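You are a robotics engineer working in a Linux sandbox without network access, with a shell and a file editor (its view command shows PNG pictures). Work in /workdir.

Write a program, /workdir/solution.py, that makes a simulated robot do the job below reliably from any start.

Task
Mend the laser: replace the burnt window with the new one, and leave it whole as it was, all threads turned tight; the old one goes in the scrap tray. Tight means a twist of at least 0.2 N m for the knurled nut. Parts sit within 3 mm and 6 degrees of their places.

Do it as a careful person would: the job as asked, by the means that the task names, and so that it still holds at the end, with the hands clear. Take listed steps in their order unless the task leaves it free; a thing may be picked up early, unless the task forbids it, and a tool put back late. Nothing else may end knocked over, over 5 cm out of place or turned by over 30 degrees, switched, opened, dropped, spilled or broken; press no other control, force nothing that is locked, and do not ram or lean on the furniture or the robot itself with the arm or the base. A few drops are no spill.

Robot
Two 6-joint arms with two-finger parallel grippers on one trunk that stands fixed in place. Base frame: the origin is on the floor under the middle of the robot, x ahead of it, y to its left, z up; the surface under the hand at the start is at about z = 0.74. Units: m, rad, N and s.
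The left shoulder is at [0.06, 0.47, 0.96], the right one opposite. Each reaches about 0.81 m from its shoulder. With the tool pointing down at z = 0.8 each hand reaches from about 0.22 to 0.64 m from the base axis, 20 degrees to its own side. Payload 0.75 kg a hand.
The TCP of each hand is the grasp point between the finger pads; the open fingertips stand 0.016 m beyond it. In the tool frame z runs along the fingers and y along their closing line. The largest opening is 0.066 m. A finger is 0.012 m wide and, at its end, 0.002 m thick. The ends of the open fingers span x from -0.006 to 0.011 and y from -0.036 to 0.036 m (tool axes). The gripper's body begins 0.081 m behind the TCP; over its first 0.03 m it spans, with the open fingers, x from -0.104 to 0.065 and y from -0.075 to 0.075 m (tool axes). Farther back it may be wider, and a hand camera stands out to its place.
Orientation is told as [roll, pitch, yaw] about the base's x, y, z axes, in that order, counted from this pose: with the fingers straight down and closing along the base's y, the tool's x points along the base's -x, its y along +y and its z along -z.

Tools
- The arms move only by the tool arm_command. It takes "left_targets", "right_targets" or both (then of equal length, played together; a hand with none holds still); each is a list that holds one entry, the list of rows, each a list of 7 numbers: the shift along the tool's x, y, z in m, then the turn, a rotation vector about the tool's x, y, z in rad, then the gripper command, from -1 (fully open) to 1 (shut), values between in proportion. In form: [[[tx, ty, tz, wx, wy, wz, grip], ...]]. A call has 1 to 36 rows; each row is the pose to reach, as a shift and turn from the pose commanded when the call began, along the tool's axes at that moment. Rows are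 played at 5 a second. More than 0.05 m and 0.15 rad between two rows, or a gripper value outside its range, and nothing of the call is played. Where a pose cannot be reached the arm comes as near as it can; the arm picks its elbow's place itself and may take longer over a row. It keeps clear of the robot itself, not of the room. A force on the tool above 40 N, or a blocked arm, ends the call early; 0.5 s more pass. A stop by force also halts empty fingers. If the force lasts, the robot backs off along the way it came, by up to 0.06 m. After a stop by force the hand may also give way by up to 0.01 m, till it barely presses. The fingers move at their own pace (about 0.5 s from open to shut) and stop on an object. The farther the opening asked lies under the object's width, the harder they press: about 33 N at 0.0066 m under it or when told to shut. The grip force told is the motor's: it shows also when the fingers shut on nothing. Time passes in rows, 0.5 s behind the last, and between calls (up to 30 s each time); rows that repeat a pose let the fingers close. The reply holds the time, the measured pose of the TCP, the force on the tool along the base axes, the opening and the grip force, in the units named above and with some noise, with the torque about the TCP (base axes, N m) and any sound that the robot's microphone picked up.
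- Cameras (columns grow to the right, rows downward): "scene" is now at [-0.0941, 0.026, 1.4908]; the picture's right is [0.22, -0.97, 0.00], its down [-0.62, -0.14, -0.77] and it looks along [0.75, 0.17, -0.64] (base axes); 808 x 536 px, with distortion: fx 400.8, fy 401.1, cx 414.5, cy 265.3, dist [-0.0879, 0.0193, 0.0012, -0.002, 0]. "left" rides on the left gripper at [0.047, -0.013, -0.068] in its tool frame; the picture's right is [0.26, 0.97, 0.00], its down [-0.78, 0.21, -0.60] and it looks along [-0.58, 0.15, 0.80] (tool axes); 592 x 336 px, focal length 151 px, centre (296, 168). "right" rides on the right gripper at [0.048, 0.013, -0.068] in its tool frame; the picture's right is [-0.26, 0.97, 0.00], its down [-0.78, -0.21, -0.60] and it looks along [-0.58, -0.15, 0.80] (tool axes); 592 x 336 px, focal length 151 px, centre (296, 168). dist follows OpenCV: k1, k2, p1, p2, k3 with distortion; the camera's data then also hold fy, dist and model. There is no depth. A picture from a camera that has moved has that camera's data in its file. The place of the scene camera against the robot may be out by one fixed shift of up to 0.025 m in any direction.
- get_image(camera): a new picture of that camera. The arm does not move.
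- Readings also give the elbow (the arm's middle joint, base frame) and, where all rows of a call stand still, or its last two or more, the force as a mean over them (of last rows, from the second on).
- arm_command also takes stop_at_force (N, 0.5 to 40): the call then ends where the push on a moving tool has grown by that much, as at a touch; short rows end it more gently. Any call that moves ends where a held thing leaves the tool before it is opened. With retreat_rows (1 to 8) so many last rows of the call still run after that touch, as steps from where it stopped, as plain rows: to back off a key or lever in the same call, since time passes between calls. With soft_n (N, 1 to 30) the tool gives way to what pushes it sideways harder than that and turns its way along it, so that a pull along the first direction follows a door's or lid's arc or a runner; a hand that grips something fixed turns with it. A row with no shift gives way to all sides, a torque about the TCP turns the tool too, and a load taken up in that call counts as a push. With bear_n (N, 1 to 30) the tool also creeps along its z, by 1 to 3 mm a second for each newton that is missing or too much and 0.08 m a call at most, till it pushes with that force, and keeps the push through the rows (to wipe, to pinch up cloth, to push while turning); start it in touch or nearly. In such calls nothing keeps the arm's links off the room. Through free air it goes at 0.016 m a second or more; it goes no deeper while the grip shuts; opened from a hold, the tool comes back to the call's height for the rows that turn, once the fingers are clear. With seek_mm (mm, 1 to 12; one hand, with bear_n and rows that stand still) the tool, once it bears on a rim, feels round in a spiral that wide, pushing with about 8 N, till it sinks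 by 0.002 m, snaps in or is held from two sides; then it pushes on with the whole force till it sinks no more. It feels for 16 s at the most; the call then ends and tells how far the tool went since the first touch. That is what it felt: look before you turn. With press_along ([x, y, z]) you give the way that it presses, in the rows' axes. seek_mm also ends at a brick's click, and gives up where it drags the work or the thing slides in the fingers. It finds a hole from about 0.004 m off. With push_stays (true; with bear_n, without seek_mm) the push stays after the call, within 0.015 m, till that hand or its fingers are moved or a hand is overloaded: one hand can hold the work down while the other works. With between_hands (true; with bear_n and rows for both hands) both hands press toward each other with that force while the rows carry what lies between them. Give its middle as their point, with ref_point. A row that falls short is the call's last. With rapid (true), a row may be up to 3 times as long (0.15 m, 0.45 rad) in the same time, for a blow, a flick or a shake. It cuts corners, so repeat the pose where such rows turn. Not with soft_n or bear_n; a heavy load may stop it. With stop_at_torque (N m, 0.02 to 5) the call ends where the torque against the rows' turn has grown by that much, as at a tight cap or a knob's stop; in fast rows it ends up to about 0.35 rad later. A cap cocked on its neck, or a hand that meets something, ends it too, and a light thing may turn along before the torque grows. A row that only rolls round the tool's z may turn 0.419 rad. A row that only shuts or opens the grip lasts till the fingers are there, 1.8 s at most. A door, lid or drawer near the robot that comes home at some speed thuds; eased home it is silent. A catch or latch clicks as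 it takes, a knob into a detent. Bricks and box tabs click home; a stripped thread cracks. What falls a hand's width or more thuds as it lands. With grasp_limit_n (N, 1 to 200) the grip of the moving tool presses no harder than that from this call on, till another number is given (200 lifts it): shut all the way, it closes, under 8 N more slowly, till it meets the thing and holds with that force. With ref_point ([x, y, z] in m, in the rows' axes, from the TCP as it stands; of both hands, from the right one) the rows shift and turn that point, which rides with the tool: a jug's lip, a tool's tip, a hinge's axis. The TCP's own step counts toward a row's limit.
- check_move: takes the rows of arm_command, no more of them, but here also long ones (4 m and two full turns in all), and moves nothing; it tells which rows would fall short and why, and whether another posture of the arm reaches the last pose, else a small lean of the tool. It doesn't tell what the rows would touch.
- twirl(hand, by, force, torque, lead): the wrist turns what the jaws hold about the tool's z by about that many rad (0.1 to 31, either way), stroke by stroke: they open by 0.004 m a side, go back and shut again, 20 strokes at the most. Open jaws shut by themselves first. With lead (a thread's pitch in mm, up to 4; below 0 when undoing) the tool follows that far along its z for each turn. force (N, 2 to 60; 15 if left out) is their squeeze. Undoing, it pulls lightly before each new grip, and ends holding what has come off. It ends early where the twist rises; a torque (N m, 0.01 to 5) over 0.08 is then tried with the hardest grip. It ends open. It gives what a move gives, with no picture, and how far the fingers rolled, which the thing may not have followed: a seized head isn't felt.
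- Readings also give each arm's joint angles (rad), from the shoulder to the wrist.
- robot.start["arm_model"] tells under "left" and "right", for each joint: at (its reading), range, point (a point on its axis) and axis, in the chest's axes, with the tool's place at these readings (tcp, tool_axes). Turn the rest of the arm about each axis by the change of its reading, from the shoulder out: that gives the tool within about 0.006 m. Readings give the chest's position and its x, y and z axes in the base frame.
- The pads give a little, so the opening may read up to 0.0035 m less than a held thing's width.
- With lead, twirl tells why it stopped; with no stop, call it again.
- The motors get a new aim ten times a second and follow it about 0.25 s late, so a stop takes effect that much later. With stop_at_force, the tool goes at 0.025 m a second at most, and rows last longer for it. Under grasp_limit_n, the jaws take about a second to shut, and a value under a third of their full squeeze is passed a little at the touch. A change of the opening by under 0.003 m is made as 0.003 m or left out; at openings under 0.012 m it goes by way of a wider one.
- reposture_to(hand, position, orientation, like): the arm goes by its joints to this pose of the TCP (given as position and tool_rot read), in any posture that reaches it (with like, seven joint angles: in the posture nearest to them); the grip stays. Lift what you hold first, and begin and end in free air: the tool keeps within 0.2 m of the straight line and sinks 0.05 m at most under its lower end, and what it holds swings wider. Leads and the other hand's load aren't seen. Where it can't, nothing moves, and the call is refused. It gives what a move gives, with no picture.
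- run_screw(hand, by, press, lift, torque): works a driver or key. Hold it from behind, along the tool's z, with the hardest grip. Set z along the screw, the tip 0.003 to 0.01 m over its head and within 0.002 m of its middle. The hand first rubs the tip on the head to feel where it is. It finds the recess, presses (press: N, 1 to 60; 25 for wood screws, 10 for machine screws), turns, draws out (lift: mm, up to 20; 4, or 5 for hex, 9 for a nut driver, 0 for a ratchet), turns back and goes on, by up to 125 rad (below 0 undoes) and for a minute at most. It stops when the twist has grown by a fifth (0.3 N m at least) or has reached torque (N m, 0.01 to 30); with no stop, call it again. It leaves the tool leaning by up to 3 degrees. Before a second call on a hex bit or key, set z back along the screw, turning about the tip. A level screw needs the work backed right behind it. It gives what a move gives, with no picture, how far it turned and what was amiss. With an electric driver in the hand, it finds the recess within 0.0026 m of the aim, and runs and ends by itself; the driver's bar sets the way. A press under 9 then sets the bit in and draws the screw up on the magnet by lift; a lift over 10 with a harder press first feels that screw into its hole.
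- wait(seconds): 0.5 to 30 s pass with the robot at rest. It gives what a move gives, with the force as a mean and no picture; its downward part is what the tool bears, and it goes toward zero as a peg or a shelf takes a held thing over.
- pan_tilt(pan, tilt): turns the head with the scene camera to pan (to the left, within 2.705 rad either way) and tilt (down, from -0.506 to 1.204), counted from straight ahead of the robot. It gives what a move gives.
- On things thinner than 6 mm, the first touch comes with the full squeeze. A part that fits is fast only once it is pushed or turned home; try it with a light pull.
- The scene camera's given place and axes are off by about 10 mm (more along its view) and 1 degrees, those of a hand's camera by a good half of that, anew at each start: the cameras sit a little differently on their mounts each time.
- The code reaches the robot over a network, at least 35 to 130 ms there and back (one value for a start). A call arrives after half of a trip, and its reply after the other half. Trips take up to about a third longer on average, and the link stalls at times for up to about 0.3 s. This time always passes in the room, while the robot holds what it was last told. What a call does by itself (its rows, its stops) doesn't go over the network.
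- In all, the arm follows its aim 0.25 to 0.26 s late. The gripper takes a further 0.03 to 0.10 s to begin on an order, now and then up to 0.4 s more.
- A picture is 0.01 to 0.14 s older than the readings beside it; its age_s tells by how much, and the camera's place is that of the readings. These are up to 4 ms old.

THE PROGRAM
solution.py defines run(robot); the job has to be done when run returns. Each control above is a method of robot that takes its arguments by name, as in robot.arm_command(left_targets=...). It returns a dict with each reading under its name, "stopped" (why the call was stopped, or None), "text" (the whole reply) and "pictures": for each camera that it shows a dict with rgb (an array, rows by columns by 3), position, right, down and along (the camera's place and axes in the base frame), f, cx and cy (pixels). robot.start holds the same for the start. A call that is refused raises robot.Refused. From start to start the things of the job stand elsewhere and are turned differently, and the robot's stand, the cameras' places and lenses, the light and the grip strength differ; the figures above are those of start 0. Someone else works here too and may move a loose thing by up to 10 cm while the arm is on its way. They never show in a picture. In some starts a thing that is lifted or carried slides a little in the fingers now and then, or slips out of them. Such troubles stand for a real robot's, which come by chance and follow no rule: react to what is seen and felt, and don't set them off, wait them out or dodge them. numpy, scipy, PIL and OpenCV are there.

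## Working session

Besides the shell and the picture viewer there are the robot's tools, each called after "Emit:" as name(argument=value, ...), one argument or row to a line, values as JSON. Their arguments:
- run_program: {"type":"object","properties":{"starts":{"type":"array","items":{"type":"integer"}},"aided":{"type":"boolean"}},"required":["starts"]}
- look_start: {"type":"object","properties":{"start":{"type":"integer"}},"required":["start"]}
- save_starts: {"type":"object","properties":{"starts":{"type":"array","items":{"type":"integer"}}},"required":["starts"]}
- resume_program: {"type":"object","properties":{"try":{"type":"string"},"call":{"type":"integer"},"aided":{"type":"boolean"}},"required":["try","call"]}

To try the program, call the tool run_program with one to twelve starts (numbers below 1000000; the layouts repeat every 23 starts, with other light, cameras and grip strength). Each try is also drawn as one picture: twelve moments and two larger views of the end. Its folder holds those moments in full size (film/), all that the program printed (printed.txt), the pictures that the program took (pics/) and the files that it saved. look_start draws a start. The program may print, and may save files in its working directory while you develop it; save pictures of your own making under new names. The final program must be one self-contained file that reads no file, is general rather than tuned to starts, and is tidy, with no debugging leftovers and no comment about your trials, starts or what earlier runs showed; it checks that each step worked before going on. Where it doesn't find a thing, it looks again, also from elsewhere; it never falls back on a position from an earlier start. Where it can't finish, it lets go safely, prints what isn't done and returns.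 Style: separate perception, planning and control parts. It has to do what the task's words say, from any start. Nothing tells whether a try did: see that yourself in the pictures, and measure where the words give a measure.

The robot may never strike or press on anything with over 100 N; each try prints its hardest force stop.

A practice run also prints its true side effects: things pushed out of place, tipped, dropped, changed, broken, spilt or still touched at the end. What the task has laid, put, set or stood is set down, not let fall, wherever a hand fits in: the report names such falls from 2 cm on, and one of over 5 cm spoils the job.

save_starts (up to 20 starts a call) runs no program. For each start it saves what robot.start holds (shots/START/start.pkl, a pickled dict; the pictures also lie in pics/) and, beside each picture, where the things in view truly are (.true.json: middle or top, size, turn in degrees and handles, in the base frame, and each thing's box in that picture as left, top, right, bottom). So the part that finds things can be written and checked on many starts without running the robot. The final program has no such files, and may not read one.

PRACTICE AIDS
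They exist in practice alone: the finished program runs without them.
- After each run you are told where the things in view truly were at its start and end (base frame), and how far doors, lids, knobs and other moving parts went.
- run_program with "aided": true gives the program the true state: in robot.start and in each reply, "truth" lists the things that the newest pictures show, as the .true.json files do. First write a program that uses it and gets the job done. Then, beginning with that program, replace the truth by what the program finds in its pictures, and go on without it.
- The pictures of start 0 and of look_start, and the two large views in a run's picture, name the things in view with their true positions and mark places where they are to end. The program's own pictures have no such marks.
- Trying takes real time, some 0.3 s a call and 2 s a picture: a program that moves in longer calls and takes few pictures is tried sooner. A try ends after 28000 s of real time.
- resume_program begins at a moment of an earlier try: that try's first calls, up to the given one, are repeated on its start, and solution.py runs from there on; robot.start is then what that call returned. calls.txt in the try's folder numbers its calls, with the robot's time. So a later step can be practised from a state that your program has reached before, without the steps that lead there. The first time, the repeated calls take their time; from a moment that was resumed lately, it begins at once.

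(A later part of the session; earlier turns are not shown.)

```bash
cd /workdir; cat dev/src/g_hand.py
```

```text
# ======================================================================
# Control: what a hand does with the parts
# ======================================================================

class Hand:
    """An arm with its camera; load is the part in its fingers, hold that part's pose in the tool frame."""

    HEADROOM = 28 * MM
    STROKE = 3.1
    STROKE_OPENING = 38 * MM
    TIGHT, TIGHT_ENOUGH = 0.43, 0.3

    def __init__(self, robot, side, bench):
        self.arm, self.bench = Arm(robot, side), bench
        self.eye, self.sign = Eye(robot, self.arm), self.arm.chain.sign
        self.load, self.hold = None, np.eye(4)

    # ---- getting about

    def _go(self, goal, pace=0.01, **limits):
        self.arm.glide(goal, pace)
        return self.arm.settle(goal, **limits)

    def _aloft(self, T):
        """The pose, raised so that the hand and its load clear everything on the table."""
        lowest = (T @ self.hold)[2, 3] if self.load else T[2, 3] - FINGERTIP[2] - 8 * MM
        return shifted(T, UP * max(self.bench.top + self.HEADROOM - lowest, 0))

    def rise(self):
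        start = shifted(self.arm.aimed, UP * (self.arm.tool[2, 3] - self.arm.aimed[2, 3]))
        way = self._aloft(start)[2, 3] - start[2, 3]
        if way > 0.045:
            self.arm.glide(shifted(start, UP * 0.025), 0.008)
        if way > 0.008:
            self.arm.glide(shifted(start, UP * way), 0.02)

    def travel(self, goal):
        """Goes up, over and down to a pose."""
        if apart(self.arm.tool, goal) > 0.02 or np.linalg.norm(gap(self.arm.tool, goal)[1]) > 0.3:
            self.rise()
            self.arm.glide(self._aloft(goal))
        if abs(self.arm.aimed[2, 3] - goal[2, 3]) > MM or apart(self.arm.aimed, goal) > MM:
            self.arm.glide(goal, 0.02)

    def rest(self):
        """Goes aside, out of the other arm's way and of the scene camera's sight."""
        place = (0.29, self.sign * 0.42, 1.05)
        goal = pose(place, self.arm.aimed[:3, :3]) if self.load else hand_pose(place, 0)
        if apart(self.arm.tool, goal) > 0.03:
            self.travel(goal)

    # ---- looking

    def calibrate(self):
        self.arm.open_to(FULL_OPENING)
        for x, y, yaw in ((0.32, 0.25, 0), (0.33, 0.38, 0), (0.3, 0.2, 0.8), (0.3, 0.3, -0.8)):
            self.travel(hand_pose((x, self.sign * y, TABLE_Z + 0.12), self.sign * yaw, (0, 0.25, 0)))
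            if self.eye.calibrate():
                return
        raise Trouble("a hand's camera does not show its fingers")

    def lookout(self, T, swing=0.0):
        """A pose from which the camera has a free sight of the place of T."""
        away = (T[:3, 3] - self.arm.chain.shoulder)[:2]
        place = self.arm.chain.shoulder[:2] + unit(away) * np.clip(np.linalg.norm(away), 0.3, 0.59)
        return hand_pose((*place, TABLE_Z + 0.215), np.arctan2(away[1], away[0]) + self.sign * np.pi / 2 + swing)

    def get_bearings(self):
        """Learns how the readings differ from the truth, from two sightings of the laser that agree."""
        arm, nozzle, beliefs = self.arm, self.bench.nozzle, []
        for swing in (0, 0.6, -0.6, 1.1, -1.1, 0.3):
            self.travel(self.lookout(self.bench.laser, self.sign * swing))
            view = self.eye.view()
            for seen in Overview(view).search(NOZZLE, nozzle.seat[2, 3], 1):
                if apart(seen, nozzle.pose) < 0.07:
                    shift = pose(nozzle.pose[:3, 3] - seen[:3, 3])
                    arm.believe(shift @ arm.tool)
                    view.correct(shift)
            if self.eye.sight(view, self.bench.laser_things(), 0.05, 0.009, tries=10):
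                belief = pose(arm.offset, arm.twist)
                misses = (gap(belief, other) for other in beliefs)
                if any(np.linalg.norm(shift) < 6 * MM and np.linalg.norm(spin) < 2 * DEG for shift, spin in misses):
                    return
                beliefs.append(belief)
        raise Trouble("a hand's camera does not find the laser")

    def look_from(self, T):
        """The view from a pose, set right by the laser where that is near."""
        self.arm.open_to(FULL_OPENING)
        self.travel(T)
        return self._sight(0.01, 6 * MM, needed=False) if apart(T, self.bench.laser) < 0.2 else self.eye.view()

    def _check_hold(self):
        """Measures how the load sits in the fingers; returns the view that shows it."""
        kind, tool, view = self.load.kind, self.arm.tool, self.eye.view()
        if abs(self.arm.opening - kind.width) > 4 * MM:
            raise Slipped("it is not in the fingers")
        doubt = np.array([0.012, 0.002, 0.001, 0.5 * MM, 2 * MM, 3 * MM] if kind is NUT else
                         [0.06, 0.015, 0.015, MM, 3 * MM, 3 * MM])
        for widening, least in ((1, 0.55), (3, 0.55), (1, 0.42)):
            seen = fit_thing(view, kind.shape, tool @ self.hold, doubt * widening, 4 * widening, least)
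            if seen is not None:
                self.hold = inverse(tool) @ seen
                view.screens += swollen([(kind.shape, seen)], 1.5 * MM)
                return view
        raise Trouble("it does not show between the fingers")

    def _view(self):
        return self._check_hold() if self.load else self.eye.view()

    def _sight(self, angle=0.012, distance=2.5 * MM, without=None, needed=True):
        """Corrects the hand's pose by the laser, and measures the hold on its load."""
        # Seen from above, the seams between the plates crowd together and would mislead the fit.
        view, buried = self._view(), self.bench.buried()
        view.screens += [(plate.kind.shape, plate.pose) for plate in buried]
        things = self.bench.laser_things(self.load, without, *buried)
        if not self.eye.sight(view, things, angle, distance) and needed:
            if not self.eye.sight(view, things, 2 * angle, 2 * distance, 6):
                raise Trouble("the laser does not show under the hand")
        return view

    def _find(self, part, distance, angle):
        """Measures the pose of a part near where it was last seen."""
        view = self._view()
        view.screens += self.bench.laser_things(part)
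        if not follow(view, part, distance, angle):
            raise Trouble(f"the {part.name} is not where it was")
        return view

    def sees_seated(self, part):
        """Whether a part sits in its place on the laser, or a nut at least on its stud."""
        seat = self.bench.seat(part)
        guess = shifted(seat, UP * 3 * MM * (part.kind is NUT))
        self.travel(self._aloft(self._over(part)))
        view = self.eye.view()
        view.screens += [(part.kind.shape, guess)]
        self.eye.sight(view, self.bench.laser_things(part), 0.012, 3 * MM)
        view.screens.pop()
        seen = fit_thing(view, part.kind.shape, guess, [0.02, 0.02, 0.005, MM, MM, 4 * MM])
        return (seen is not None and Overview(view).shows(part.kind, seen) and apart(seen, seat) < 4 * MM
                and abs(seen[2, 3] - guess[2, 3]) < (7 if part.kind is NUT else 4) * MM and tilt_of(seen) < 5 * DEG)

    def _over(self, part):
        """The tool's pose on a part in its seat."""
        if part.kind is NUT:
            return stroke_pose(self.arm, self.bench.seat(part)[:3, 3], -1)
        return self.bench.seat(part) @ plate_grip(part.kind, self.sign)

    # ---- gripping and letting go

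    def _grip(self, part, goal, opening):
        """Shuts the fingers on a part, at the right height and on nothing else."""
        arm = self.arm
        for highest in np.array([2.3, 3 if part.seated else 4, 3 if part.seated else 5]) * MM:
            self._go(goal, 0.005, height=MM)
            if -2 * MM < arm.tool[2, 3] - goal[2, 3] < highest and apart(arm.tool, goal) < 4 * MM:
                arm.open_to(0)
                if abs(arm.opening - part.kind.width) < 2.5 * MM and -2.3 * MM < arm.tool[2, 3] - goal[2, 3] < highest:
                    self.load, self.hold = part, squared(inverse(arm.tool) @ part.pose)
                    arm.bear(part.kind.mass)
                    return
                too_wide = arm.opening > part.kind.width + 2.5 * MM
                arm.open_to(opening)
                goal = shifted(goal, UP * 1.5 * MM * too_wide)
            arm.glide(backed(goal, 0.012), 0.005)
        raise Trouble(f"the fingers do not get a hold of the {part.name}")

    def let_go(self, opening=FULL_OPENING):
        self.load = None
        self.arm.open_to(opening)
        self.arm.bear(0)

    def holds(self):
        return self.load is not None and abs(self.arm.opening - self.load.kind.width) < 4 * MM

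    def _carrying(self, P):
        """The tool's pose that puts the load at P."""
        return P @ inverse(self.hold)

    def _touch_down(self, goal):
        """Sinks past a pose until the load is stopped; tells how far over it that is."""
        arm, hanging = self.arm, self.arm.force[2]
        with suppress(Blocked):
            for depth in np.arange(3, 16, 3) * MM:
                arm.glide(shifted(goal, -UP * depth), 0.003, BLOCKED)
                short = arm.tool[2, 3] - goal[2, 3] + depth
                if short > (3.5 if depth > 4 * MM else 7) * MM or short > 2.5 * MM and arm.force[2] > hanging + 17:
                    break
        return arm.tool[2, 3] - goal[2, 3]

    # ---- on the table

    def _close_in(self, part, grip, opening):
        """Brings the hand to just short of its pose on a loose part; tells whether it has room to go on.

        On the way it measures that part and whatever lies close to the fingers.
        """
        arm, bench, expected = self.arm, self.bench, part.pose
        arm.open_to(opening)
        self.travel(backed(part.pose @ grip, 0.08))
        if clearance([(BODY_BULK, bench.laser)], approach(part.pose @ grip, opening)) < bench.CLOSE:
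            self._sight(0.004, 6 * MM, needed=False)
        view = self._find(part, 10 * MM, 0.08)
        view.screens += [(part.kind.shape, part.pose)]
        for other in bench.neighbours(part, approach(part.pose @ grip, opening)):
            follow(view, other, 8 * MM, 0.04)
        T, moved = part.pose @ grip, apart(part.pose, expected) > 0.015
        if clearance(bench.solids(part), approach(T, opening)) < 0 or moved and not bench.hand_fits(arm, part, T, opening, 0):
            return False
        self._go(backed(T, 0.03), near=3 * MM, height=4 * MM)
        self._find(part, 3 * MM, 0.02)
        return True

    def pick(self, part, grip):
        """Picks up a loose part, unless a close look shows that the grip will not do."""
        opening = self.bench.opening(self.arm, part, part.pose, grip)
        part.tried.append(part.pose @ grip)
        if not self._close_in(part, grip, opening):
            return
        self._grip(part, part.pose @ grip, opening)
        if part.kind is not NUT and apart(part.pose, self.bench.laser) < 0.01:
            return self.slide_off()
        self.arm.glide(shifted(self.arm.tool, UP * 0.02), 0.005)
        self._check_hold()
        part.pose, part.tried = None, []

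    def topple(self, part, behind, shift):
        """Pushes over a plate that stands on its edge."""
        arm, grip = self.arm, inverse(part.pose) @ behind
        if self._close_in(part, grip, Bench.PRESS_OPENING):
            behind = part.pose @ grip
            self._go(behind, 0.006, near=3 * MM, height=2.5 * MM)
            part.pose = level_pose((*(part.pose[:3, 3] + shift / 2)[:2], TABLE_Z), yaw_of(part.pose))
            arm.glide(shifted(behind, shift), 0.005, BLOCKED)
            arm.glide(backed(shifted(behind, shift), 0.04), 0.008)

    def drag(self, part, press, shift):
        """Draws a plate along the table with the fingertips on its top."""
        arm, grip = self.arm, inverse(part.pose) @ press
        if not self._close_in(part, grip, Bench.PRESS_OPENING):
            return
        self._go(shifted(part.pose @ grip, UP * 5 * MM), 0.005, near=2 * MM, height=2.5 * MM)
        self._touch_down(part.pose @ grip)
        pressing = shifted(part.pose @ grip, UP * (arm.tool[2, 3] - (part.pose @ grip)[2, 3] - 8 * MM))
        part.pose = shifted(part.pose, shift)
        arm.glide(shifted(pressing, shift), 0.005, BLOCKED)
        arm.glide(backed(part.pose @ grip, 0.03), 0.008)

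    def lay(self, spot):
        """Sets the load down at a pose and lets go; sees that it stays there if it stands upright."""
        part, arm = self.load, self.arm
        self.travel(shifted(self._carrying(spot), UP * 0.03))
        self._check_hold()
        self._go(shifted(self._carrying(spot), UP * 0.01), near=3 * MM, height=4 * MM)
        if self._touch_down(self._carrying(spot)) > 8 * MM:
            raise Trouble(f"something lies under the {part.name}")
        part.pose, goal = settled(pose((*(arm.tool @ self.hold)[:2, 3], spot[2, 3]), spot[:3, :3])), self._carrying(spot)
        self.let_go(part.kind.width + Bench.ROOMY[0])
        arm.glide(backed(goal, 0.045), 0.008)
        if upright(part.pose):
            self._find(part, 5 * MM, 0.04)

    def lay_in_tray(self):
        tray, grip = self.bench.tray, inverse(self.hold)

        def spot():
            middle = level_pose((*tray.pose[:2, 3], TABLE_Z + TRAY_FLOOR), yaw_of(tray.pose))
            for P in sorted((middle, middle @ HALF_TURN), key=lambda P: self.arm.chain.stretch(P @ grip)):
                if self.arm.reaches(P @ grip, stretch=0.6):
                    return P
            raise Trouble("the scrap tray is out of reach")
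        self.travel(shifted(self._carrying(spot()), UP * 0.055))
        self._find(tray, 8 * MM, 0.05)
        self.lay(spot())

    # ---- plates on the studs

    def lift_off(self, part):
        """Takes a plate off the studs."""
        arm, goal = self.arm, self._over(part)
        arm.open_to(FULL_OPENING)
        self.travel(self._aloft(goal))
        self._sight(0.025, 5 * MM)
        self._go(shifted(goal, UP * 0.022), near=2 * MM, height=3 * MM)
        if not Overview(self._sight()).shows(part.kind, part.pose):
            raise Trouble(f"the {part.name} is not on the laser")
        self._grip(part, goal, FULL_OPENING)
        self._check_hold()
        self.slide_off()

    def slide_off(self):
        """Draws the held plate straight up until it is clear of the studs."""
        part, arm = self.load, self.arm
        P = arm.tool @ self.hold
        seat = self.bench.seat_for(part, inverse(self.hold), arm)
        clear, height, steps = TABLE_Z + STUD_TOP + 8 * MM, P[2, 3], 0
        while P[2, 3] < clear:
            height, steps = min(height + 0.01, P[2, 3] + 0.016), steps + 1
            if steps > 12:
                raise Trouble(f"the {part.name} sticks on the studs")
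            arm.glide(self._carrying(shifted(seat, UP * (height - seat[2, 3]))), 0.003, GUIDED)
            P = arm.tool @ self.hold
            if P[2, 3] >= clear:
                self._check_hold()
                P = arm.tool @ self.hold
        part.seated, part.pose = False, None

    def _line_up_plate(self, goal_at):
        """Brings a plate over the studs; goal_at gives the tool's pose for a height of its underside.

        The laser is sighted from beside it, where the plate does not hide it.
        """
        aside = np.array([-0.035, 0, 0])
        self.travel(self._aloft(shifted(goal_at(STUD_TOP + 0.03), aside)))
        self._check_hold()
        self._go(shifted(goal_at(STUD_TOP + 0.02), aside), near=3 * MM, height=4 * MM)
        self._sight(0.02, 4 * MM)
        self._go(shifted(goal_at(STUD_TOP + 0.012), aside / 2), 0.005, near=2 * MM, height=3 * MM)
        self._sight(0.008, 1.5 * MM, needed=False)
        self._go(goal_at(STUD_TOP + 0.008), 0.005, near=1.2 * MM, height=2.5 * MM)
        self._sight(0.003, MM, needed=False)

    def _landings(self, goal_at):
        """Yields the aims for setting the load on the studs' tips: their middle, then round that.

        Before each one the load hangs just over the tips. Where it has come
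        down beside its aim, the next aim allows for that.
        """
        arm, name = self.arm, self.load.name
        around, drift = ring_marks((0, 0, 0), 1.3 * MM, 6)[0], np.zeros(3)
        for aside in (*np.zeros((3, 3)), *around[::2], *around[1::2]):
            def aim_at(height, by=aside - drift):
                return shifted(goal_at(height), by)
            self._go(aim_at(STUD_TOP + 3.5 * MM), 0.003, near=0.7 * MM, height=2 * MM)
            yield aim_at
            drift = drift + 0.5 * (gap(goal_at(STUD_TOP) @ self.hold, arm.tool @ self.hold)[0] - aside) * (1, 1, 0)
            arm.glide(aim_at(STUD_TOP + 5 * MM), 0.004, BLOCKED)
        raise Trouble(f"the {name} does not go onto the studs")

    def put_on(self):
        """Threads the held plate onto the studs and lowers it into its seat."""
        part, arm = self.load, self.arm
        seat = self.bench.seat_for(part, inverse(self.hold), arm)

        def goal_at(height):
            return self._carrying(shifted(seat, UP * (height - part.seat[2, 3])))
        self._line_up_plate(goal_at)
        for aim_at in self._landings(goal_at):
            arm.glide(aim_at(STUD_TOP - 4 * MM), 0.002, GUIDED)
            if arm.tool[2, 3] > aim_at(STUD_TOP - 4.5 * MM)[2, 3]:
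                arm.glide(aim_at(STUD_TOP - 9 * MM), 0.003, BLOCKED)
            self._check_hold()
            P = arm.tool @ self.hold
            if carry(P, [(0, -STUD_Y, 0), (0, STUD_Y, 0)])[:, 2].max() < TABLE_Z + STUD_TOP - 3 * MM:
                break
        for height in np.arange(P[2, 3] - TABLE_Z - 8 * MM, part.seat[2, 3] + 2 * MM, -8 * MM):
            arm.glide(goal_at(height), 0.003, GUIDED)
            if arm.tool[2, 3] > goal_at(height)[2, 3] + 9 * MM:
                raise Trouble(f"the {part.name} sticks on the studs")
        self._check_hold()
        goal = goal_at(part.seat[2, 3])
        if self._touch_down(goal) > 4 * MM:
            raise Trouble(f"the {part.name} does not go down to its seat")
        part.seated, part.pose = True, seat
        self.let_go()
        arm.glide(shifted(goal, UP * 0.025), 0.008)
        if not self.sees_seated(part):
            raise Trouble(f"the {part.name} does not sit right")

    # ---- nuts on the studs

    def _on_nut(self, nut, way):
        """The tool's pose for a stroke on a nut, which rises half a millimetre with each half turn."""
        return stroke_pose(self.arm, self.bench.seat(nut)[:3, 3] + UP * min(nut.half_turns, 10) * 0.5 * MM, way)

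    def _come_over(self, nut, way):
        self.arm.open_to(50 * MM)
        self.travel(self._aloft(self._on_nut(nut, way)))
        self._sight(0.02, 4 * MM)
        self._go(shifted(self._on_nut(nut, way), UP * 0.025), near=2 * MM, height=3 * MM)
        self._sight()
        self._go(self._on_nut(nut, way), 0.006)

    def _bite(self, nut, way):
        """Shuts the fingers on a nut for the next stroke."""
        self.arm.settle(self._on_nut(nut, way), 1.5 * MM, 2.2 * MM, rounds=5)
        self.arm.open_to(0)
        if abs(self.arm.opening - NUT.width) > 3 * MM:
            raise Trouble(f"the fingers miss the {nut.name}")

    def _comes_free(self, height, pull):
        """Whether the gripped nut rises from a height by more than its thread allows, if need be under a light pull."""
        arm, free = self.arm, height + 2.2 * MM
        start = shifted(arm.aimed, UP * (arm.tool[2, 3] - arm.aimed[2, 3]))
        if arm.tool[2, 3] > free or not pull:
            return arm.tool[2, 3] > free
        with suppress(Blocked):
            arm.glide(shifted(start, UP * 7 * MM), 0.004, BLOCKED, 0)
        if arm.tool[2, 3] > free:
            return True
        with suppress(Blocked):
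            arm.glide(start, 0.005, BLOCKED, 0)
        return False

    def unscrew(self, nut):
        arm = self.arm
        self._come_over(nut, -1)
        for _ in range(24):
            self._bite(nut, -1)
            height = arm.tool[2, 3]
            arm.spin(-self.STROKE)
            nut.half_turns += 1
            if nut.half_turns > 8 and self._comes_free(height, nut.half_turns > 10):
                pads = (arm.tool @ inverse(FROM_PADS))[:3, 3]
                self.load, self.hold = nut, squared(inverse(arm.tool) @ pose(pads - UP * NUT_PADS))
                arm.glide(shifted(arm.aimed, UP * 0.03), 0.004, GUIDED)
                self._check_hold()
                nut.seated, nut.pose = False, None
                return
            arm.open_to(self.STROKE_OPENING)
            arm.spin(self.STROKE)
        raise Trouble(f"the {nut.name} does not come off")

    def _sight_stud(self, view, nut):
        """Sets the aim right by the stud itself, for the plates lie on the studs with some play."""
        seat, plates = self.bench.seat(nut), self.bench.plates
        view.screens += [(plate.kind.shape, plate.pose) for plate in plates]
        seen = fit_thing(view, STUD_END, seat, [1e-4] * 3 + [1.2 * MM, 1.2 * MM, 0.1 * MM])
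        if seen is not None:
            shift = pose(seat[:3, 3] - seen[:3, 3])
            self.arm.believe(shift @ self.arm.tool)
            for plate in plates:
                plate.pose = shift @ plate.pose

    def _line_up_nut(self, goal_at):
        """Brings a nut over its stud; goal_at gives the tool's pose for a height of its underside."""
        self.travel(self._aloft(goal_at(STUD_TOP + 0.03)))
        self._go(goal_at(STUD_TOP + 0.03), near=4 * MM, height=5 * MM)
        self._sight_stud(self._sight(0.02, 4 * MM), self.load)
        self._go(goal_at(STUD_TOP + 0.012), 0.005, near=2 * MM, height=3 * MM)
        self._sight(0.015, 3 * MM)
        self._go(goal_at(STUD_TOP + 0.006), 0.005, near=1.2 * MM, height=2.5 * MM)
        self._sight(0.008, 1.2 * MM)

    def start_nut(self):
        """Sets the held nut on its stud and gives it the first half turn."""
        nut, arm = self.load, self.arm
        stud = self.bench.seat(nut)[:3, 3] - UP * nut.seat[2, 3]

        def goal_at(height):
            T = stroke_pose(arm, stud + UP * height, 1)
            return shifted(T, stud + UP * height - (T @ self.hold)[:3, 3])
        self._line_up_nut(goal_at)
        for aim_at in self._landings(goal_at):
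            arm.glide(aim_at(STUD_TOP - 3 * MM), 0.0015, BLOCKED, 0.04)
            self._touch_down(aim_at(THREAD_START))
            self._sight(0.008, 1.5 * MM)
            P = arm.tool @ self.hold
            if P[2, 3] < TABLE_Z + THREAD_START + 2.5 * MM and apart(P, self.bench.seat(nut)) < 3.5 * MM:
                break
        arm.spin(self.STROKE, 0.2)
        nut.seated, nut.pose, nut.half_turns = True, self.bench.seat(nut), 12
        self.let_go(self.STROKE_OPENING)
        arm.spin(-self.STROKE)

    def _twist_home(self):
        """Turns a nut that has met resistance on in small steps; tells whether it got tight."""
        twists = [0.0]
        while len(twists) < 20 and twists[-1] < self.TIGHT:
            self.arm.spin(0.05)
            twists.append(self.arm.twisting)
            if len(twists) > 6 and twists[-1] < twists[-6] + 0.04:
                break
        return twists[-1] > self.TIGHT_ENOUGH

    def tighten(self, nut):
        arm = self.arm
        if apart(arm.tool, nut.pose) > 8 * MM or arm.tool[2, 3] > self._on_nut(nut, 1)[2, 3] + 0.01:
            self._come_over(nut, 1)
        for _ in range(24):
            self._bite(nut, 1)
            start = arm.aim[ROLL]
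            tight = not arm.spin(self.STROKE, 0.2, stop_at_torque=0.15) and self._twist_home()
            nut.half_turns = 0 if tight else max(nut.half_turns - 1, 0)
            arm.open_to(50 * MM if tight else self.STROKE_OPENING)
            if tight:
                return self._check_nut(nut)
            arm.spin(-abs(arm.aim[ROLL] - start))
        raise Trouble(f"the {nut.name} does not get tight")

    def _check_nut(self, nut):
        """Sees that a tight nut is right down on the nozzle."""
        self.arm.glide(shifted(self.arm.aimed, UP * 0.025), 0.008)
        view = self._sight(without=nut)
        seen = fit_thing(view, NUT.shape, nut.pose, [0.01, 0.01, 0.001, 0.7 * MM, 0.7 * MM, 3 * MM])
        if seen is None or seen[2, 3] > nut.pose[2, 3] + 3.5 * MM:
            raise Trouble(f"the {nut.name} is not down on the nozzle")
```

```bash
cd /workdir; cat dev/src/f_arm.py dev/src/b_model.py; cat dev/dbg.py dev/dbg2.py dev/dbg3.py dev/dbg4.py dev/mk.sh dev/ev.sh
```

```text
# ======================================================================
# Control: one arm
# ======================================================================

# How fast each joint's lead is learnt: in free air, on the studs, against a stop.
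FREE = np.array([0.5, 0.7, 0.35, 0.4, 0.35, 0.4])
GUIDED = np.array([0.0, 0.7, 0.3, 0.0, 0.0, 0.0])
BLOCKED = np.zeros(6)


def grip_for(opening):
    return float(np.clip(1 - 2 * opening / FULL_OPENING, -1, 1))


class Arm:
    """Moves a hand to true poses in spite of soft, sticking joints.

    The motors' readings differ from the truth by twist and offset, which
    sightings keep up to date. A joint is ordered past its aim by the sag it has
    shown and, when it has to move, by its play as well. The shoulder can only
    move in jumps, so it stays put while the other joints do the fine work.
    """

    STAY, EASY_ELBOW = 0.011, 1.15
    SAG_PER_KG = np.array([0, -0.03, -0.015, 0, 0, 0])
    PLAY = np.array([0.0015, 0.022, 0.003, 0.003, 0.003, 0.006])
    SMALLEST = np.array([0.0006, 0.003, 0.002, 0.002, 0.002, 0.003])

    def __init__(self, robot, side):
        self.robot, self.side, self.chain = robot, side, Chain(robot.start, side)
        self.twist, self.offset = np.eye(3), np.zeros(3)
        self.grip, self.mass = -1.0, 0.0
        self.sag, self.play = np.array([0, -0.022, 0, 0, 0, 0]), self.PLAY.copy()
        self._note(robot.start)
        self.order, self.aim = self.angles, self.angles

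    def _note(self, reply):
        def value(name):
            return np.array(reply[f"{self.side}_{name}"], float)
        self.reading = pose(value("position"), Rotation.from_euler("xyz", value("tool_rot")).as_matrix() @ TOOL_DOWN)
        self.angles = self.chain.solve(self.reading, value("joint angles")[Chain.JOINTS])
        self.opening, self.force = float(value("width")), value("wrist_force")
        self.torque = value("wrist_torque")

    def anchor(self):
        """Makes the commanded pose a known one."""
        self._note(self.robot.reposture_to(
            hand=self.side, position=self.reading[:3, 3].tolist(),
            orientation=Rotation.from_matrix(self.reading[:3, :3] @ TOOL_DOWN).as_euler("xyz").tolist(),
            like=np.insert(self.order, 2, 0.0).tolist()))

    # ---- readings and truth

    @property
    def tool(self):
        return self.as_true(self.reading)

    @property
    def aimed(self):
        return self.as_true(self.chain.tool(self.aim)[0])

    @property
    def twisting(self):
        """The clockwise torque that the hand puts on what it holds."""
        return -float(self.torque @ self.reading[:3, 2])

    def as_true(self, T):
        return pose(T[:3, 3] + self.offset, self.twist @ T[:3, :3])

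    def as_read(self, T):
        return pose(T[:3, 3] - self.offset, self.twist.T @ T[:3, :3])

    def believe(self, tool):
        """Takes tool as the true pose at the present readings."""
        self.twist = tool[:3, :3] @ self.reading[:3, :3].T
        self.offset = tool[:3, 3] - self.reading[:3, 3]

    def reaches(self, T, **limits):
        return self.chain.reaches(self.as_read(T), **limits)

    # ---- joint orders

    def _play(self, orders, grips, **options):
        """Sends joint orders as rows of allowed length; tells whether all were played."""
        rows, last = [], self.order
        for order, grip in zip(orders, grips):
            order = np.clip(order, self.chain.range[:, 0] + 0.005, self.chain.range[:, 1] - 0.005)
            shift, spin = gap(self.chain.tool(last)[0], self.chain.tool(order)[0])
            only_roll = not (order - last)[:ROLL].any()
            count = 1 + int(max(np.linalg.norm(shift) / 0.045, np.linalg.norm(spin) / (0.41 if only_roll else 0.145),
                                abs(order - last)[SHOULDER] / 0.07, abs(order - last)[ELBOW] / 0.1))
            rows += [(last + (order - last) * (i + 1) / count, grip) for i in range(count)]
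            last = order
        while rows:
            count = next((i for i, row in enumerate(rows[:36]) if abs(row[0] - self.order).sum() > 4.5), 36)
            batch, rows = rows[:count], rows[count:]
            back = inverse(self.chain.tool(self.order)[0])
            steps = [(back @ self.chain.tool(order)[0], grip) for order, grip in batch]
            targets = [[float(v) for v in (*T[:3, 3], *turn_of(T[:3, :3]), grip)] for T, grip in steps]
            reply = self.robot.arm_command(**{f"{self.side}_targets": [targets]}, **options)
            self._note(reply)
            self.order, self.grip = batch[-1]
            if reply["stopped"] or "out of reach" in reply["text"]:
                self.order = self.aim = self.angles
                if "left the tool" in (reply["stopped"] or ""):
                    raise Slipped("it slipped out of the fingers")
                if "stop_at_torque" not in options or "torque" not in (reply["stopped"] or ""):
                    raise Blocked(f"the {self.side} arm did not get through")
                return False
        return True

    def _follow(self, poses, learn, stay):
        aims = [self.aim]
        for T in poses:
            aims.append(self.chain.solve(self.chain.within_reach(T), aims[-1]))
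        aims, before = np.array(aims[1:]), self.angles
        sinking = aims[:, SHOULDER] - before[SHOULDER]
        if sinking.max() < stay and -sinking.min() < (0.06 if self._strained() else stay):
            aims = np.array([self.chain.with_shoulder(aim, before[SHOULDER]) for aim in aims])
        orders, reached, ways = [], before, np.zeros(6)
        for aim in aims:
            moves = abs(aim - reached) > self.SMALLEST
            ways, reached = np.where(moves, np.sign(aim - reached), ways), np.where(moves, aim, reached)
            orders.append(aim + self.sag + ways * self.play)
        slack = (orders[0] - aims[0] + before - self.order)[SHOULDER]
        if abs(slack) > 0.015:
            orders.insert(0, self.order + slack * np.eye(6)[SHOULDER])
        if ways[SHOULDER]:
            orders += [orders[-1], orders[-1], orders[-1] - ways * self.play * np.eye(6)[SHOULDER]]
        self._play(orders, [self.grip] * len(orders))
        self.aim = aims[-1]
        trail = learn * np.clip(self.aim - self.angles, -0.02, 0.02)
        trail[SHOULDER] *= abs(ways[SHOULDER])
        self.sag = np.clip(self.sag + trail * (1 - 0.25 * abs(ways)), -0.08, 0.05)
        self.play = np.clip(self.play + 0.25 * trail * ways, 0.7 * self.PLAY, 1.4 * self.PLAY)

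    def _strained(self):
        """Whether the load is too far out for the shoulder to raise it."""
        return self.mass > 0.35 and self.chain.radius(self.reading) > 0.57

    def _draw_in(self, goal):
        """Shortens a long reach by one joint at a time.

        If the shoulder rises while the nearly straight elbow bends, their
        friction reads as a force that stops the arm.
        """
        aim = self.chain.solve(self.chain.within_reach(goal), self.aim)
        bend = min(aim[ELBOW], self.EASY_ELBOW) - self.aim[ELBOW]
        rise = self.angles[SHOULDER] - aim[SHOULDER]
        if self._strained():
            if rise < 0.06:
                return
            self._follow(self.chain.tuck(self.chain.tool(self.aim)[0], 0.5), BLOCKED, 0.06)
        count = 1 + int(bend / 0.2)
        for part in [bend / count] * count if bend > 0.05 and rise > 2 * self.STAY else ():
            spare = min(0.15 * part, max(self.aim[ELBOW] - 0.45, 0))
            self._follow(self.chain.arc(self.aim, -0.52 * part, -spare), FREE, 0)
            self._follow(self.chain.arc(self.aim, 0, part + spare), BLOCKED, 3 * self.STAY)

    # ---- moves

    def glide(self, goal, pace=0.03, learn=FREE, stay=STAY):
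        """Goes straight to a true pose; the shoulder stays if it would turn by less than stay."""
        if learn is FREE:
            self._draw_in(self.as_read(goal))
        start = self.chain.tool(self.aim)[0]
        self._follow(self.chain.path(start, self.as_read(goal), pace), learn, stay)

    def settle(self, goal, near=1.0 * MM, height=1.5 * MM, level=1.4 * DEG, rounds=8):
        """Repeats the aim until the readings show the hand there."""
        goal = self.as_true(self.chain.within_reach(self.as_read(goal)))
        for left in range(rounds, -1, -1):
            shift, spin = gap(self.tool, goal)
            if np.linalg.norm(shift[:2]) < near and abs(shift[2]) < height and np.linalg.norm(spin) < level:
                return True
            if left:
                self.glide(goal, pace=0.01)
        return False

    def bear(self, mass):
        """Allows for a load of that mass from now on."""
        self.sag = self.sag + (mass - self.mass) * self.SAG_PER_KG
        self.mass = mass

    def open_to(self, opening):
        """Moves the fingers. A stop by force halts them and eases the arm, so they get a second order."""
        try:
            self._play([self.order] * 2, [grip_for(opening)] * 2)
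        except Blocked:
            self._play([self.order] * 2, [grip_for(opening)] * 2)

    def spin(self, by, step=0.4, **options):
        """Rolls the hand about its own axis, clockwise as seen from behind."""
        count = int(abs(by) / step) + 1
        change = -self.chain.sign * by * np.eye(6)[ROLL]
        self.aim = self.aim + change
        orders = [self.order + change * (i + 1) / count for i in range(count)]
        return self._play(orders, [self.grip] * len(orders), **options)


# ======================================================================
# What the things look like. Each has its origin in the middle of its
# underside, z up and y along its length.
# ======================================================================

TABLE_Z = 0.74
STUD_Y, STUD_TOP = 48 * MM, 126 * MM
THREAD_START = 121 * MM
BODY_TOP, LASER_TOP = 80 * MM, 147 * MM
PLATE_X, PLATE_Y = 22 * MM, 60 * MM
NUT_NECK, NUT_HEIGHT, NUT_RADIUS = 13 * MM, 25.6 * MM, 12.7 * MM
BASE_HALF, BASE_TOP = (49.2 * MM, 84.2 * MM), 9.6 * MM
TRAY_FLOOR = 4 * MM


def plate_shape(thickness, *extras):
    holes = [ring_marks((0, y, thickness), 4 * MM, 10) for y in (-STUD_Y, STUD_Y)]
    return [Box(PLATE_X, PLATE_Y, 0, thickness), Drawing(*holes), *extras]


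def body_shape():
    label = np.array([(-25.5, -43.4, 43.4), (-25.5, 43.4, 43.4), (-25.5, 43.4, 69.8), (-25.5, -43.4, 69.8)]) * MM
    shape = [Box(*BASE_HALF, 0, BASE_TOP, (24, 36, 0)),
             Box(25.4 * MM, 60.3 * MM, BASE_TOP, BODY_TOP, (12, 26, 12)),
             Box(35.3 * MM, 44.4 * MM, BASE_TOP, 35.6 * MM, (14, 14, 3)),
             Drawing(*[line_marks(label[i - 1], label[i], (5, 20)[i % 2]) for i in range(4)])]
    shape += [Cone((x * 38.2 * MM, y * 75 * MM), BASE_TOP, 14.8 * MM, 4.2 * MM, counts=(8, 8, 1))
              for x in (-1, 1) for y in (-1, 1)]
    for y in (-STUD_Y, STUD_Y):
        shape += [Cone((0, y), BODY_TOP, STUD_TOP - 1.5 * MM, 3 * MM, counts=(6, 6, 10)),
                  Cone((0, y), STUD_TOP - 1.5 * MM, STUD_TOP, 3 * MM, 1.8 * MM, counts=(6, 6, 1))]
    return shape


PLATFORM = ([Hull(grid((-0.3, 0.168), (-0.6, 0.6), (0.5, 0.86)), 0)], np.eye(4))
BODY = body_shape()
STUD_END = [Cone((0, 0), 0, 9.5 * MM, 3 * MM, counts=(10, 10, 8)),
            Cone((0, 0), 9.5 * MM, 11 * MM, 3 * MM, 1.8 * MM, counts=(1, 14, 1))]
BODY_BULK = BODY[:3] + [Box(4 * MM, STUD_Y + 4 * MM, BODY_TOP, STUD_TOP)]


# How well colours match; they come as redness, blueness and brightness against the table.
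def red(colours):
    return ramp(colours[..., 0] + colours[..., 1], 0.4, 0.7) * ramp(colours[..., 0], 0.3, 0.5)


def copper(colours):
    return ramp(colours[..., 0], 0.1, 0.25) * ramp(colours[..., 1], -0.03, -0.15)


def blue(colours):
    return ramp(colours[..., 1] - colours[..., 0], 0.45, 0.8)


def glassy(colours):
    return ramp(colours[..., 0], -0.15, -0.22)


def grey(colours):
    steel = ramp(colours[..., 1] - colours[..., 0], 0.08, 0.17) * ramp(colours[..., 2], -1.4, -0.9)
    return steel * (1 - blue(colours)) * (1 - glassy(colours))


def bare(colours):
    return (abs(colours[..., 0]) < 0.09) & (abs(colours[..., 1]) < 0.09)


# bulk: hulls that enclose it; half: half the outline; level: the height at which its colour is looked
# for; width: what the fingers read on it; tips: how far over its underside the fingertips hold it.
Kind = namedtuple("Kind", "shape bulk colour half height level mass width tips")
NUT = Kind([Cone((0, 0), 0, NUT_NECK, 6.7 * MM, counts=(20, 1, 4)),
            Cone((0, 0), NUT_NECK, 24.9 * MM, NUT_RADIUS, counts=(24, 40, 4)),
            Cone((0, 0), 24.9 * MM, NUT_HEIGHT, NUT_RADIUS, 12 * MM, counts=(1, 40, 1))],
           [Box(NUT_RADIUS, NUT_RADIUS, 0, NUT_HEIGHT)],
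           grey, (NUT_RADIUS, NUT_RADIUS), NUT_HEIGHT, 19 * MM, 0.05, 24.3 * MM, 12 * MM)
# The marks of a nut spread evenly, and its bore, to tell which way up it lies.
FALLEN_NUT = [Cone((0, 0), 0, NUT_NECK, 6.7 * MM, counts=(16, 10, 6)), Cone((0, 0), NUT_NECK, 25.3 * MM, NUT_RADIUS),
              Drawing(ring_marks((0, 0, 0), 2.8 * MM, 10))]
NOZZLE = Kind(plate_shape(7.2 * MM, Cone((0, 0), 7.2 * MM, 35.2 * MM, 16 * MM, 6.7 * MM)),
              [Box(PLATE_X, PLATE_Y, 0, 7.2 * MM), Box(16 * MM, 16 * MM, 0, 35.2 * MM)],
              copper, (PLATE_X, PLATE_Y), 35.2 * MM, 5 * MM, 0.5, 43.5 * MM, 2.5 * MM)
BLOCK = Kind(plate_shape(14.8 * MM, Drawing(ring_marks((0, 0, 14.8 * MM), 13 * MM, 16))),
             [Box(PLATE_X, PLATE_Y + 11 * MM, 0, 14.8 * MM)],
             grey, (PLATE_X, PLATE_Y), 14.8 * MM, 8 * MM, 0.25, 43.5 * MM, 4.5 * MM)
WINDOW = Kind(plate_shape(13 * MM, Drawing(ring_marks((0, 0, 13 * MM), 14.5 * MM, 16))),
              [Box(PLATE_X, PLATE_Y, 0, 13 * MM)],
              blue, (PLATE_X, PLATE_Y), 13 * MM, 7 * MM, 0.2, 43.5 * MM, 5 * MM)
TRAY = Kind([Box(57 * MM, 87 * MM, 0, 30 * MM, (20, 30, 0))],
            [Hull(grid(xs, ys, (0, 30)) * MM, 0) for side in (-1, 1)
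             for xs, ys in (((50 * side, 57 * side), (-87, 87)), ((-57, 57), (80 * side, 87 * side)))],
            red, (57 * MM, 87 * MM), 30 * MM, 15 * MM, 0, 0, 0)
# The tilt at which a nut rests on the rims of its neck and its head.
PROPPED = 1.13
NUT_CORNERS = np.vstack([ring_marks((0, 0, z), radius, 24)[0] for z, radius in
                         ((0, 6.7 * MM), (NUT_NECK, NUT_RADIUS), (NUT_HEIGHT, NUT_RADIUS))])


def thickness(kind):
    return kind.shape[0].corners[:, 2].max()


def lowest(kind, T):
    """The height of the lowest point of a part."""
    return carry(T, kind.shape[0].corners if kind is not NUT else NUT_CORNERS)[:, 2].min()


def upright(T):
    return T[2, 2] > 0.9


def on_edge(T):
    return abs(T[2, 0]) > 0.8


def resting(kind, spin):
    """The pose of a part that is turned by spin and rests on z = 0, its middle over the origin."""
    T = pose(axes=turn(spin))
    return shifted(T, (*-kind.level * T[:2, 2], -lowest(kind, T)))


# A finger in the tool frame, y counted outward from its pad: the two corners
# of its end, then points on its far edge and on its back.
FINGER = np.array([(8.3, 0.5, 16.5), (-1.3, 0.1, 15.3), (-25.6, 6.7, -51.8), (18.7, 25.8, -37.9)]) * MM
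FINGER_BLADE = np.vstack([FINGER, np.array([(18.7, 2, -37.9), (-25.6, 30, -51.8)]) * MM])
FINGER_ROOT = np.array([(x, y, z) for y in (3, 31) for x, z in
                        ((16, -30), (25, -36), (25, -50), (5, -85), (-30, -85), (-27, -52))]) * MM
FINGERTIP = np.array([3.5, 0, 16]) * MM
# The near face of the gripper's body: its rail, the bracket that crosses it, and the camera.
LENS = np.array([47, 0, -68]) * MM
PALM = np.vstack([grid(np.linspace(-28, 28, 7), np.linspace(-75, 75, 19), [-81]) * MM,
                  grid(np.linspace(-104, 65, 22), np.linspace(-28, 28, 7), [-81]) * MM,
                  grid((-10, 10), (-25, 0, 25), [0]) * MM + LENS])


def finger_shape(opening):
    return [Hull((part + (0, opening / 2, 0)) * (1, side, 1), 1.2 * MM)
            for part in (FINGER_BLADE, FINGER_ROOT) for side in (-1, 1)]


@lru_cache(maxsize=None)
def finger_points(opening):
    """Points spread over both fingers."""
    pairs = np.array([pair for part in (FINGER_BLADE, FINGER_ROOT) for pair in itertools.combinations(part, 2)])
    points = np.vstack([pairs[:, 0] + share * (pairs[:, 1] - pairs[:, 0]) for share in np.linspace(0, 1, 6)])
    return np.vstack([(points + (0, opening / 2, 0)) * (1, side, 1) for side in (-1, 1)])


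def finger_marks(opening):
    """Marks on the fingers' outline; the tangents run with the dark side on one hand."""
    edges = []
    for side in (-1, 1):
        corner = (FINGER + (0, opening / 2, 0)) * (1, side, 1)
        for i, j, count, begin, end in ((0, 1, 5, 0.2, 0.8), (1, 2, 24, 0.04, 0.9), (3, 0, 16, 0.3, 0.95)):
            run = corner[j] - corner[i]
            points, tangents = line_marks(corner[i] + begin * run, corner[i] + end * run, count)
            edges.append((points, tangents * side))
    return [np.vstack(part) for part in zip(*edges)]


import pickle, time
np.set_printoptions(precision=1, suppress=True, linewidth=220)
LOGF = open('log.txt', 'w')
def log(*a):
    LOGF.write(' '.join(str(x) for x in a)+'\n'); LOGF.flush()
PICS = []
class Spy:
    def __init__(s, robot):
        s._r = robot; s.start = robot.start; s.Refused = robot.Refused; s.n = 0; s.last = robot.start; s.truth = robot.start.get('truth')
    def __getattr__(s, name):
        f = getattr(s._r, name)
        def call(**k):
            s.n += 1
            try: r = f(**k)
            except Exception as e:
                log(f'#{s.n} {name} REFUSED', e); raise
            if r.get('truth'): s.truth = r['truth']
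            if name == 'get_image':
                log(f'#{s.n} image', k['camera'])
                PICS.append(dict(n=s.n, cam=k['camera'], pic={a: b for a, b in r['pictures'][k['camera']].items() if a != 'rgb'}, read={a: b for a, b in s.last.items() if a not in ('pictures', 'text', 'truth')}, truth=r.get('truth')))
                pickle.dump(PICS, open('pics.pkl', 'wb'))
                return r
            if 'left_position' not in r:
                log(f'#{s.n} {name}', r['text'][:300]); return r
            s.last = r
            side = k.get('hand') or ('right' if 'right_targets' in k else 'left')
            o = {a: b for a, b in k.items() if not a.endswith('targets') and a != 'hand'}
            rows = k.get(side + '_targets')
            mv = '' if not rows else f'{len(rows[0])}r {np.array(rows[0][-1][:3])*1000} g{rows[0][-1][6]:.2f}'
            extra = [l for l in r['text'].split('\n') if l and not l.startswith(('time_s', 'left_', 'right_', 'chest', 'head', 'left joints', 'right joints', 'stopped', 'stops so far'))]
            g = lambda n: np.array(r[f'{side}_{n}'])
            log(f"#{s.n} t{r['time_s']:.0f} {name[:3]} {side[0]} {mv} {o or ''} p{g('position')*1000} r{np.degrees(g('tool_rot'))} F{g('wrist_force')} T{(g('wrist_torque')*100).round()} w{g('width')*1000:.1f} gf{g('gripper_force')}", r['stopped'] or '', extra or '')
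            return r
        return call

def _wrap(cls, name, show):
    f = getattr(cls, name)
    def g(self, *a, **k):
        n = SPY[0].n
        try: r = f(self, *a, **k)
        except Trouble as e:
            if not getattr(e, 'told', 0): e.told = 1; log(f'!! TROUBLE in {name}: {e}')
            raise
        try: s = show(self, r, SPY[0].n-n, *a, **k)
        except Exception as e: s = f'SHOWFAIL {name} {e}'
        if s: log(s)
        return r
    setattr(cls, name, g)
SPY = []
def _tr(part=None):
    return [(t['name'][:4], (np.array(t['centre'])*1000).round().tolist(), t['yaw'], t['tilt']) for t in SPY[0].truth or [] if 'centre' in t and (part is None or t['name'].split()[-1] == part.name.split()[-1])]
_P = lambda T: None if T is None else f'{T[:3,3]*1000} {turn_of(T[:3,:3])/DEG}'
_wrap(Fit, '__init__', lambda s, r, n, *a, **k: f'   fit {s.score:.2f} {s.count} ' + (f'{s.change[:3]/DEG} {s.change[3:]*1000}' if s.count else ''))
_wrap(Eye, 'sight', lambda s, r, n, *a, **k: f'  sight {r} twist {turn_of(s.arm.twist)/DEG} offset {s.arm.offset*1000}')
_wrap(Arm, 'settle', lambda s, r, n, g, *a, **k: f'  settle {r} {n} {gap(s.tool, g)[0]*1000} {gap(s.tool, g)[1]/DEG} st {s.chain.stretch(s.reading):.3f}')
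_wrap(Hand, '_check_hold', lambda s, r, n, *a: f'  held {_P(s.arm.tool @ s.hold)} in {s.hold[:3,3]*1000} {_tr(s.load)}')
_wrap(Hand, '_sight', lambda s, r, n, *a, **k: s.load and f'  toseat {gap(s.bench.seat(s.load), s.arm.tool @ s.hold)[0]*1000} tilt {tilt_of(s.arm.tool @ s.hold)/DEG:.1f}')
_wrap(Hand, '_find', lambda s, r, n, p, *a: f'  found {_P(p.pose)} {_tr(p)}')
_wrap(Hand, '_touch_down', lambda s, r, n, *a: f'  touch {r*1000:.1f} {n}')
_wrap(Hand, '_comes_free', lambda s, r, n, *a: f'  free {r} {n}')
_wrap(Hand, '_twist_home', lambda s, r, n, *a: f'  twist {r} {n} {s.arm.twisting:.2f}')
_wrap(Hand, '_grip', lambda s, r, n, p, g, o: f'  grip {s.arm.opening*1000:.1f} {gap(s.arm.tool, g)[0]*1000} {n}')
_wrap(Hand, 'sees_seated', lambda s, r, n, *a: f'  seated {r}')
_wrap(Job, 'inspect', lambda s, r, n, p, g: f'= inspect {_P(g)} -> {_P(r)} {_tr(p)}')
_wrap(Job, 'search', lambda s, r, n, p, *a: f'= search {p.name} {_P(p.pose)} {_tr(p)}')
for _n in 'calibrate get_bearings topple drag pick lay lay_in_tray lift_off put_on unscrew start_nut tighten'.split():
    _wrap(Hand, _n, lambda s, r, n, *a, _n=_n: f'= {_n} {s.arm.side} done in {n}')
FITS = []
_NAMES = {id(v): k for k, v in dict(BODY=BODY, NUT=NUT.shape, NOZZLE=NOZZLE.shape, BLOCK=BLOCK.shape, WINDOW=WINDOW.shape, TRAY=TRAY.shape, STUD_END=STUD_END, FALLEN_NUT=FALLEN_NUT).items()}
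def _raw(things): return [(_NAMES.get(id(sh)) or [(s.corners, s.planes) for s in sh if hasattr(s, 'planes')], T) for sh, T in things]
def _keep(s, r, n, *a, **k):
    if s.things:
        FITS.append(dict(n=SPY[0].n, camera=s.view.camera, screens=_raw(s.view.screens), things=_raw(s.things), pivot=s.pivot, doubt=s.doubt, tries=a[4] if len(a) > 4 else 4, score=s.score, motion=s.motion))
        pickle.dump(FITS, open('fits.pkl', 'wb'))
_wrap(Fit, '__init__', _keep)
def _dump(job, failed=False):
    b = job.bench
    state = dict(without=[p.without and job.steps[0][2] is p and cv2.imencode('.jpg', p.without.rgb, [cv2.IMWRITE_JPEG_QUALITY, 93])[1].tobytes() for p in b.parts], failed=failed, loads=[(h.load and b.parts.index(h.load), h.hold) for h in job.hands], steps=len(job.steps), laser=b.laser, bare=np.packbits(b.bare), error=job.scout.error, parts=[(p.pose, p.seated, p.half_turns) for p in b.parts],
                 hands=[(h.eye.mount, {k: getattr(h.arm, k) for k in 'twist offset order aim sag play grip mass'.split()}) for h in job.hands])
    import zlib, base64
    open(f'state{len(job.steps):02d}_{SPY[0].n}.py', 'w').write('STATE=' + repr(base64.b64encode(zlib.compress(pickle.dumps(state)))) + '\n')
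def _restore(job):
    import zlib, base64
    s = pickle.loads(zlib.decompress(base64.b64decode(STATE))); b = job.bench
    b.laser = s['laser']; b.bare = np.unpackbits(s['bare'])[:190*420].reshape(190, 420).astype(bool); job.scout.error = s['error']
    for p, v in zip(b.parts, s['parts']): p.pose, p.seated, p.half_turns = v
    for h, (m, d) in zip(job.hands, s['hands']): h.eye.mount = m; h.arm.__dict__.update(d)
    job.steps[:] = job.steps[-s['steps']:]
    for h, (i, hold) in zip(job.hands, s.get('loads', ())): h.load, h.hold = i and b.parts[i], hold
    for p, w in zip(b.parts, s.get('without', ())):
        if w: p.without = View(dict(rgb=cv2.imdecode(np.frombuffer(w, np.uint8), 1), f=1, cx=0, cy=0), np.eye(4))
    if s.get('failed'):
        name, step, part = job.steps[0]; first = [1]
        def again(part):
            if first: first.pop(); raise Trouble('resumed')
            return step(part)
        job.steps[0] = (name, again, part)
_recover = Job.recover
def _r2(job, part):
    h = job.hands[0]
    with suppress(Trouble): h.arm._play([h.arm.order], [h.arm.grip])
    _dump(job, True); log(f'-- RECOVER state{len(job.steps):02d}_{SPY[0].n}')
    return _recover(job, part)
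Job.recover = _r2
JOB = []
_persist = Job.persist
def _p2(job, name, step, part):
    h = job.hands[0]; h.arm._play([h.arm.order], [h.arm.grip])
    _dump(job); log(f'== STEP {job.steps[0][0]} t={SPY[0].last["time_s"]:.0f} real={time.time()-T0:.0f}')
    return _persist(job, name, step, part)
Job.persist = _p2
T0 = time.time()
if 'STATE' in globals(): Job.prepare = _restore
_print = print
def print(*a): log('PRINT', *a); _print(*a)
def run(robot):
    SPY.append(Spy(robot))
    JOB.append(Job(SPY[0]))
    try: (MAIN if 'MAIN' in globals() else Job.run)(JOB[0])
    except Exception:
        import traceback; t = traceback.format_exc(); log(t); _print('CRASH', t[-300:])
    log(f'== END real={time.time()-T0:.0f}')
# practice only: lets go of the load now and then, to exercise the recovery
DROP = dict(rng=np.random.default_rng(), left=3, rate=0.005, kinds=None)
_plain_play = Arm._play
def _dropping(self, orders, grips, **o):
    hand = next(h for h in JOB[0].hands if h.arm is self); rng = DROP['rng']
    if hand.load and DROP['left'] and min(grips) > 0.9 and len(orders) > 5 and not o and (not DROP['kinds'] or hand.load.name.split()[-1] in DROP['kinds']) \
            and rng.random() < DROP['rate'] * len(orders) and (orders[0] - orders[-1])[:ROLL].any():
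        k = int(rng.integers(0, len(orders) - 3))
        P = self.as_true(self.chain.tool(orders[k] - self.sag)[0]) @ hand.hold
        if P[2, 3] > TABLE_Z + 0.03:
            DROP['left'] -= 1
            log(f'-- DROP {hand.load.name} at {P[:3,3]*1000}')
            with suppress(Trouble): _plain_play(self, orders[:k + 3], [1.0] * k + [grip_for(hand.load.kind.width + 0.004)] * 3)
            self.order = self.order; self.aim = self.angles
            with suppress(Trouble): _plain_play(self, [self.order] * 2, [1.0] * 2)
            if self.opening < 0.005: raise Slipped('dropped for practice')
            raise Blocked('dropped for practice, caught')
    return _plain_play(self, orders, grips, **o)
Arm._play = _dropping
DROP.update(kinds=['nut'], left=2, rate=0.012)
#!/bin/bash
# usage: mk.sh [extra files...]  -> solution.py
cd /workdir; cat dev/src/*.py "$@" > solution.py; python3 -m py_compile solution.py
#!/bin/bash
# ev.sh RUN [pattern]: the events about a part
grep -n "DROP\|RECOVER\|TROUBLE\|^= inspect\|^= search\|  found\|^= pick\|^= lay\|^== STEP\|  held\|  touch\|  grip\|^= topple\|^= drag" /workdir/runs/$1/log.txt | grep -v "search scrap" | sed -E "s/ +/ /g; s/\[ /[/g; s/\.0([],])/\1/g; s/'[a-z ]{4}', //g; s/, / /g" | cut -c1-${W:-190}
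```

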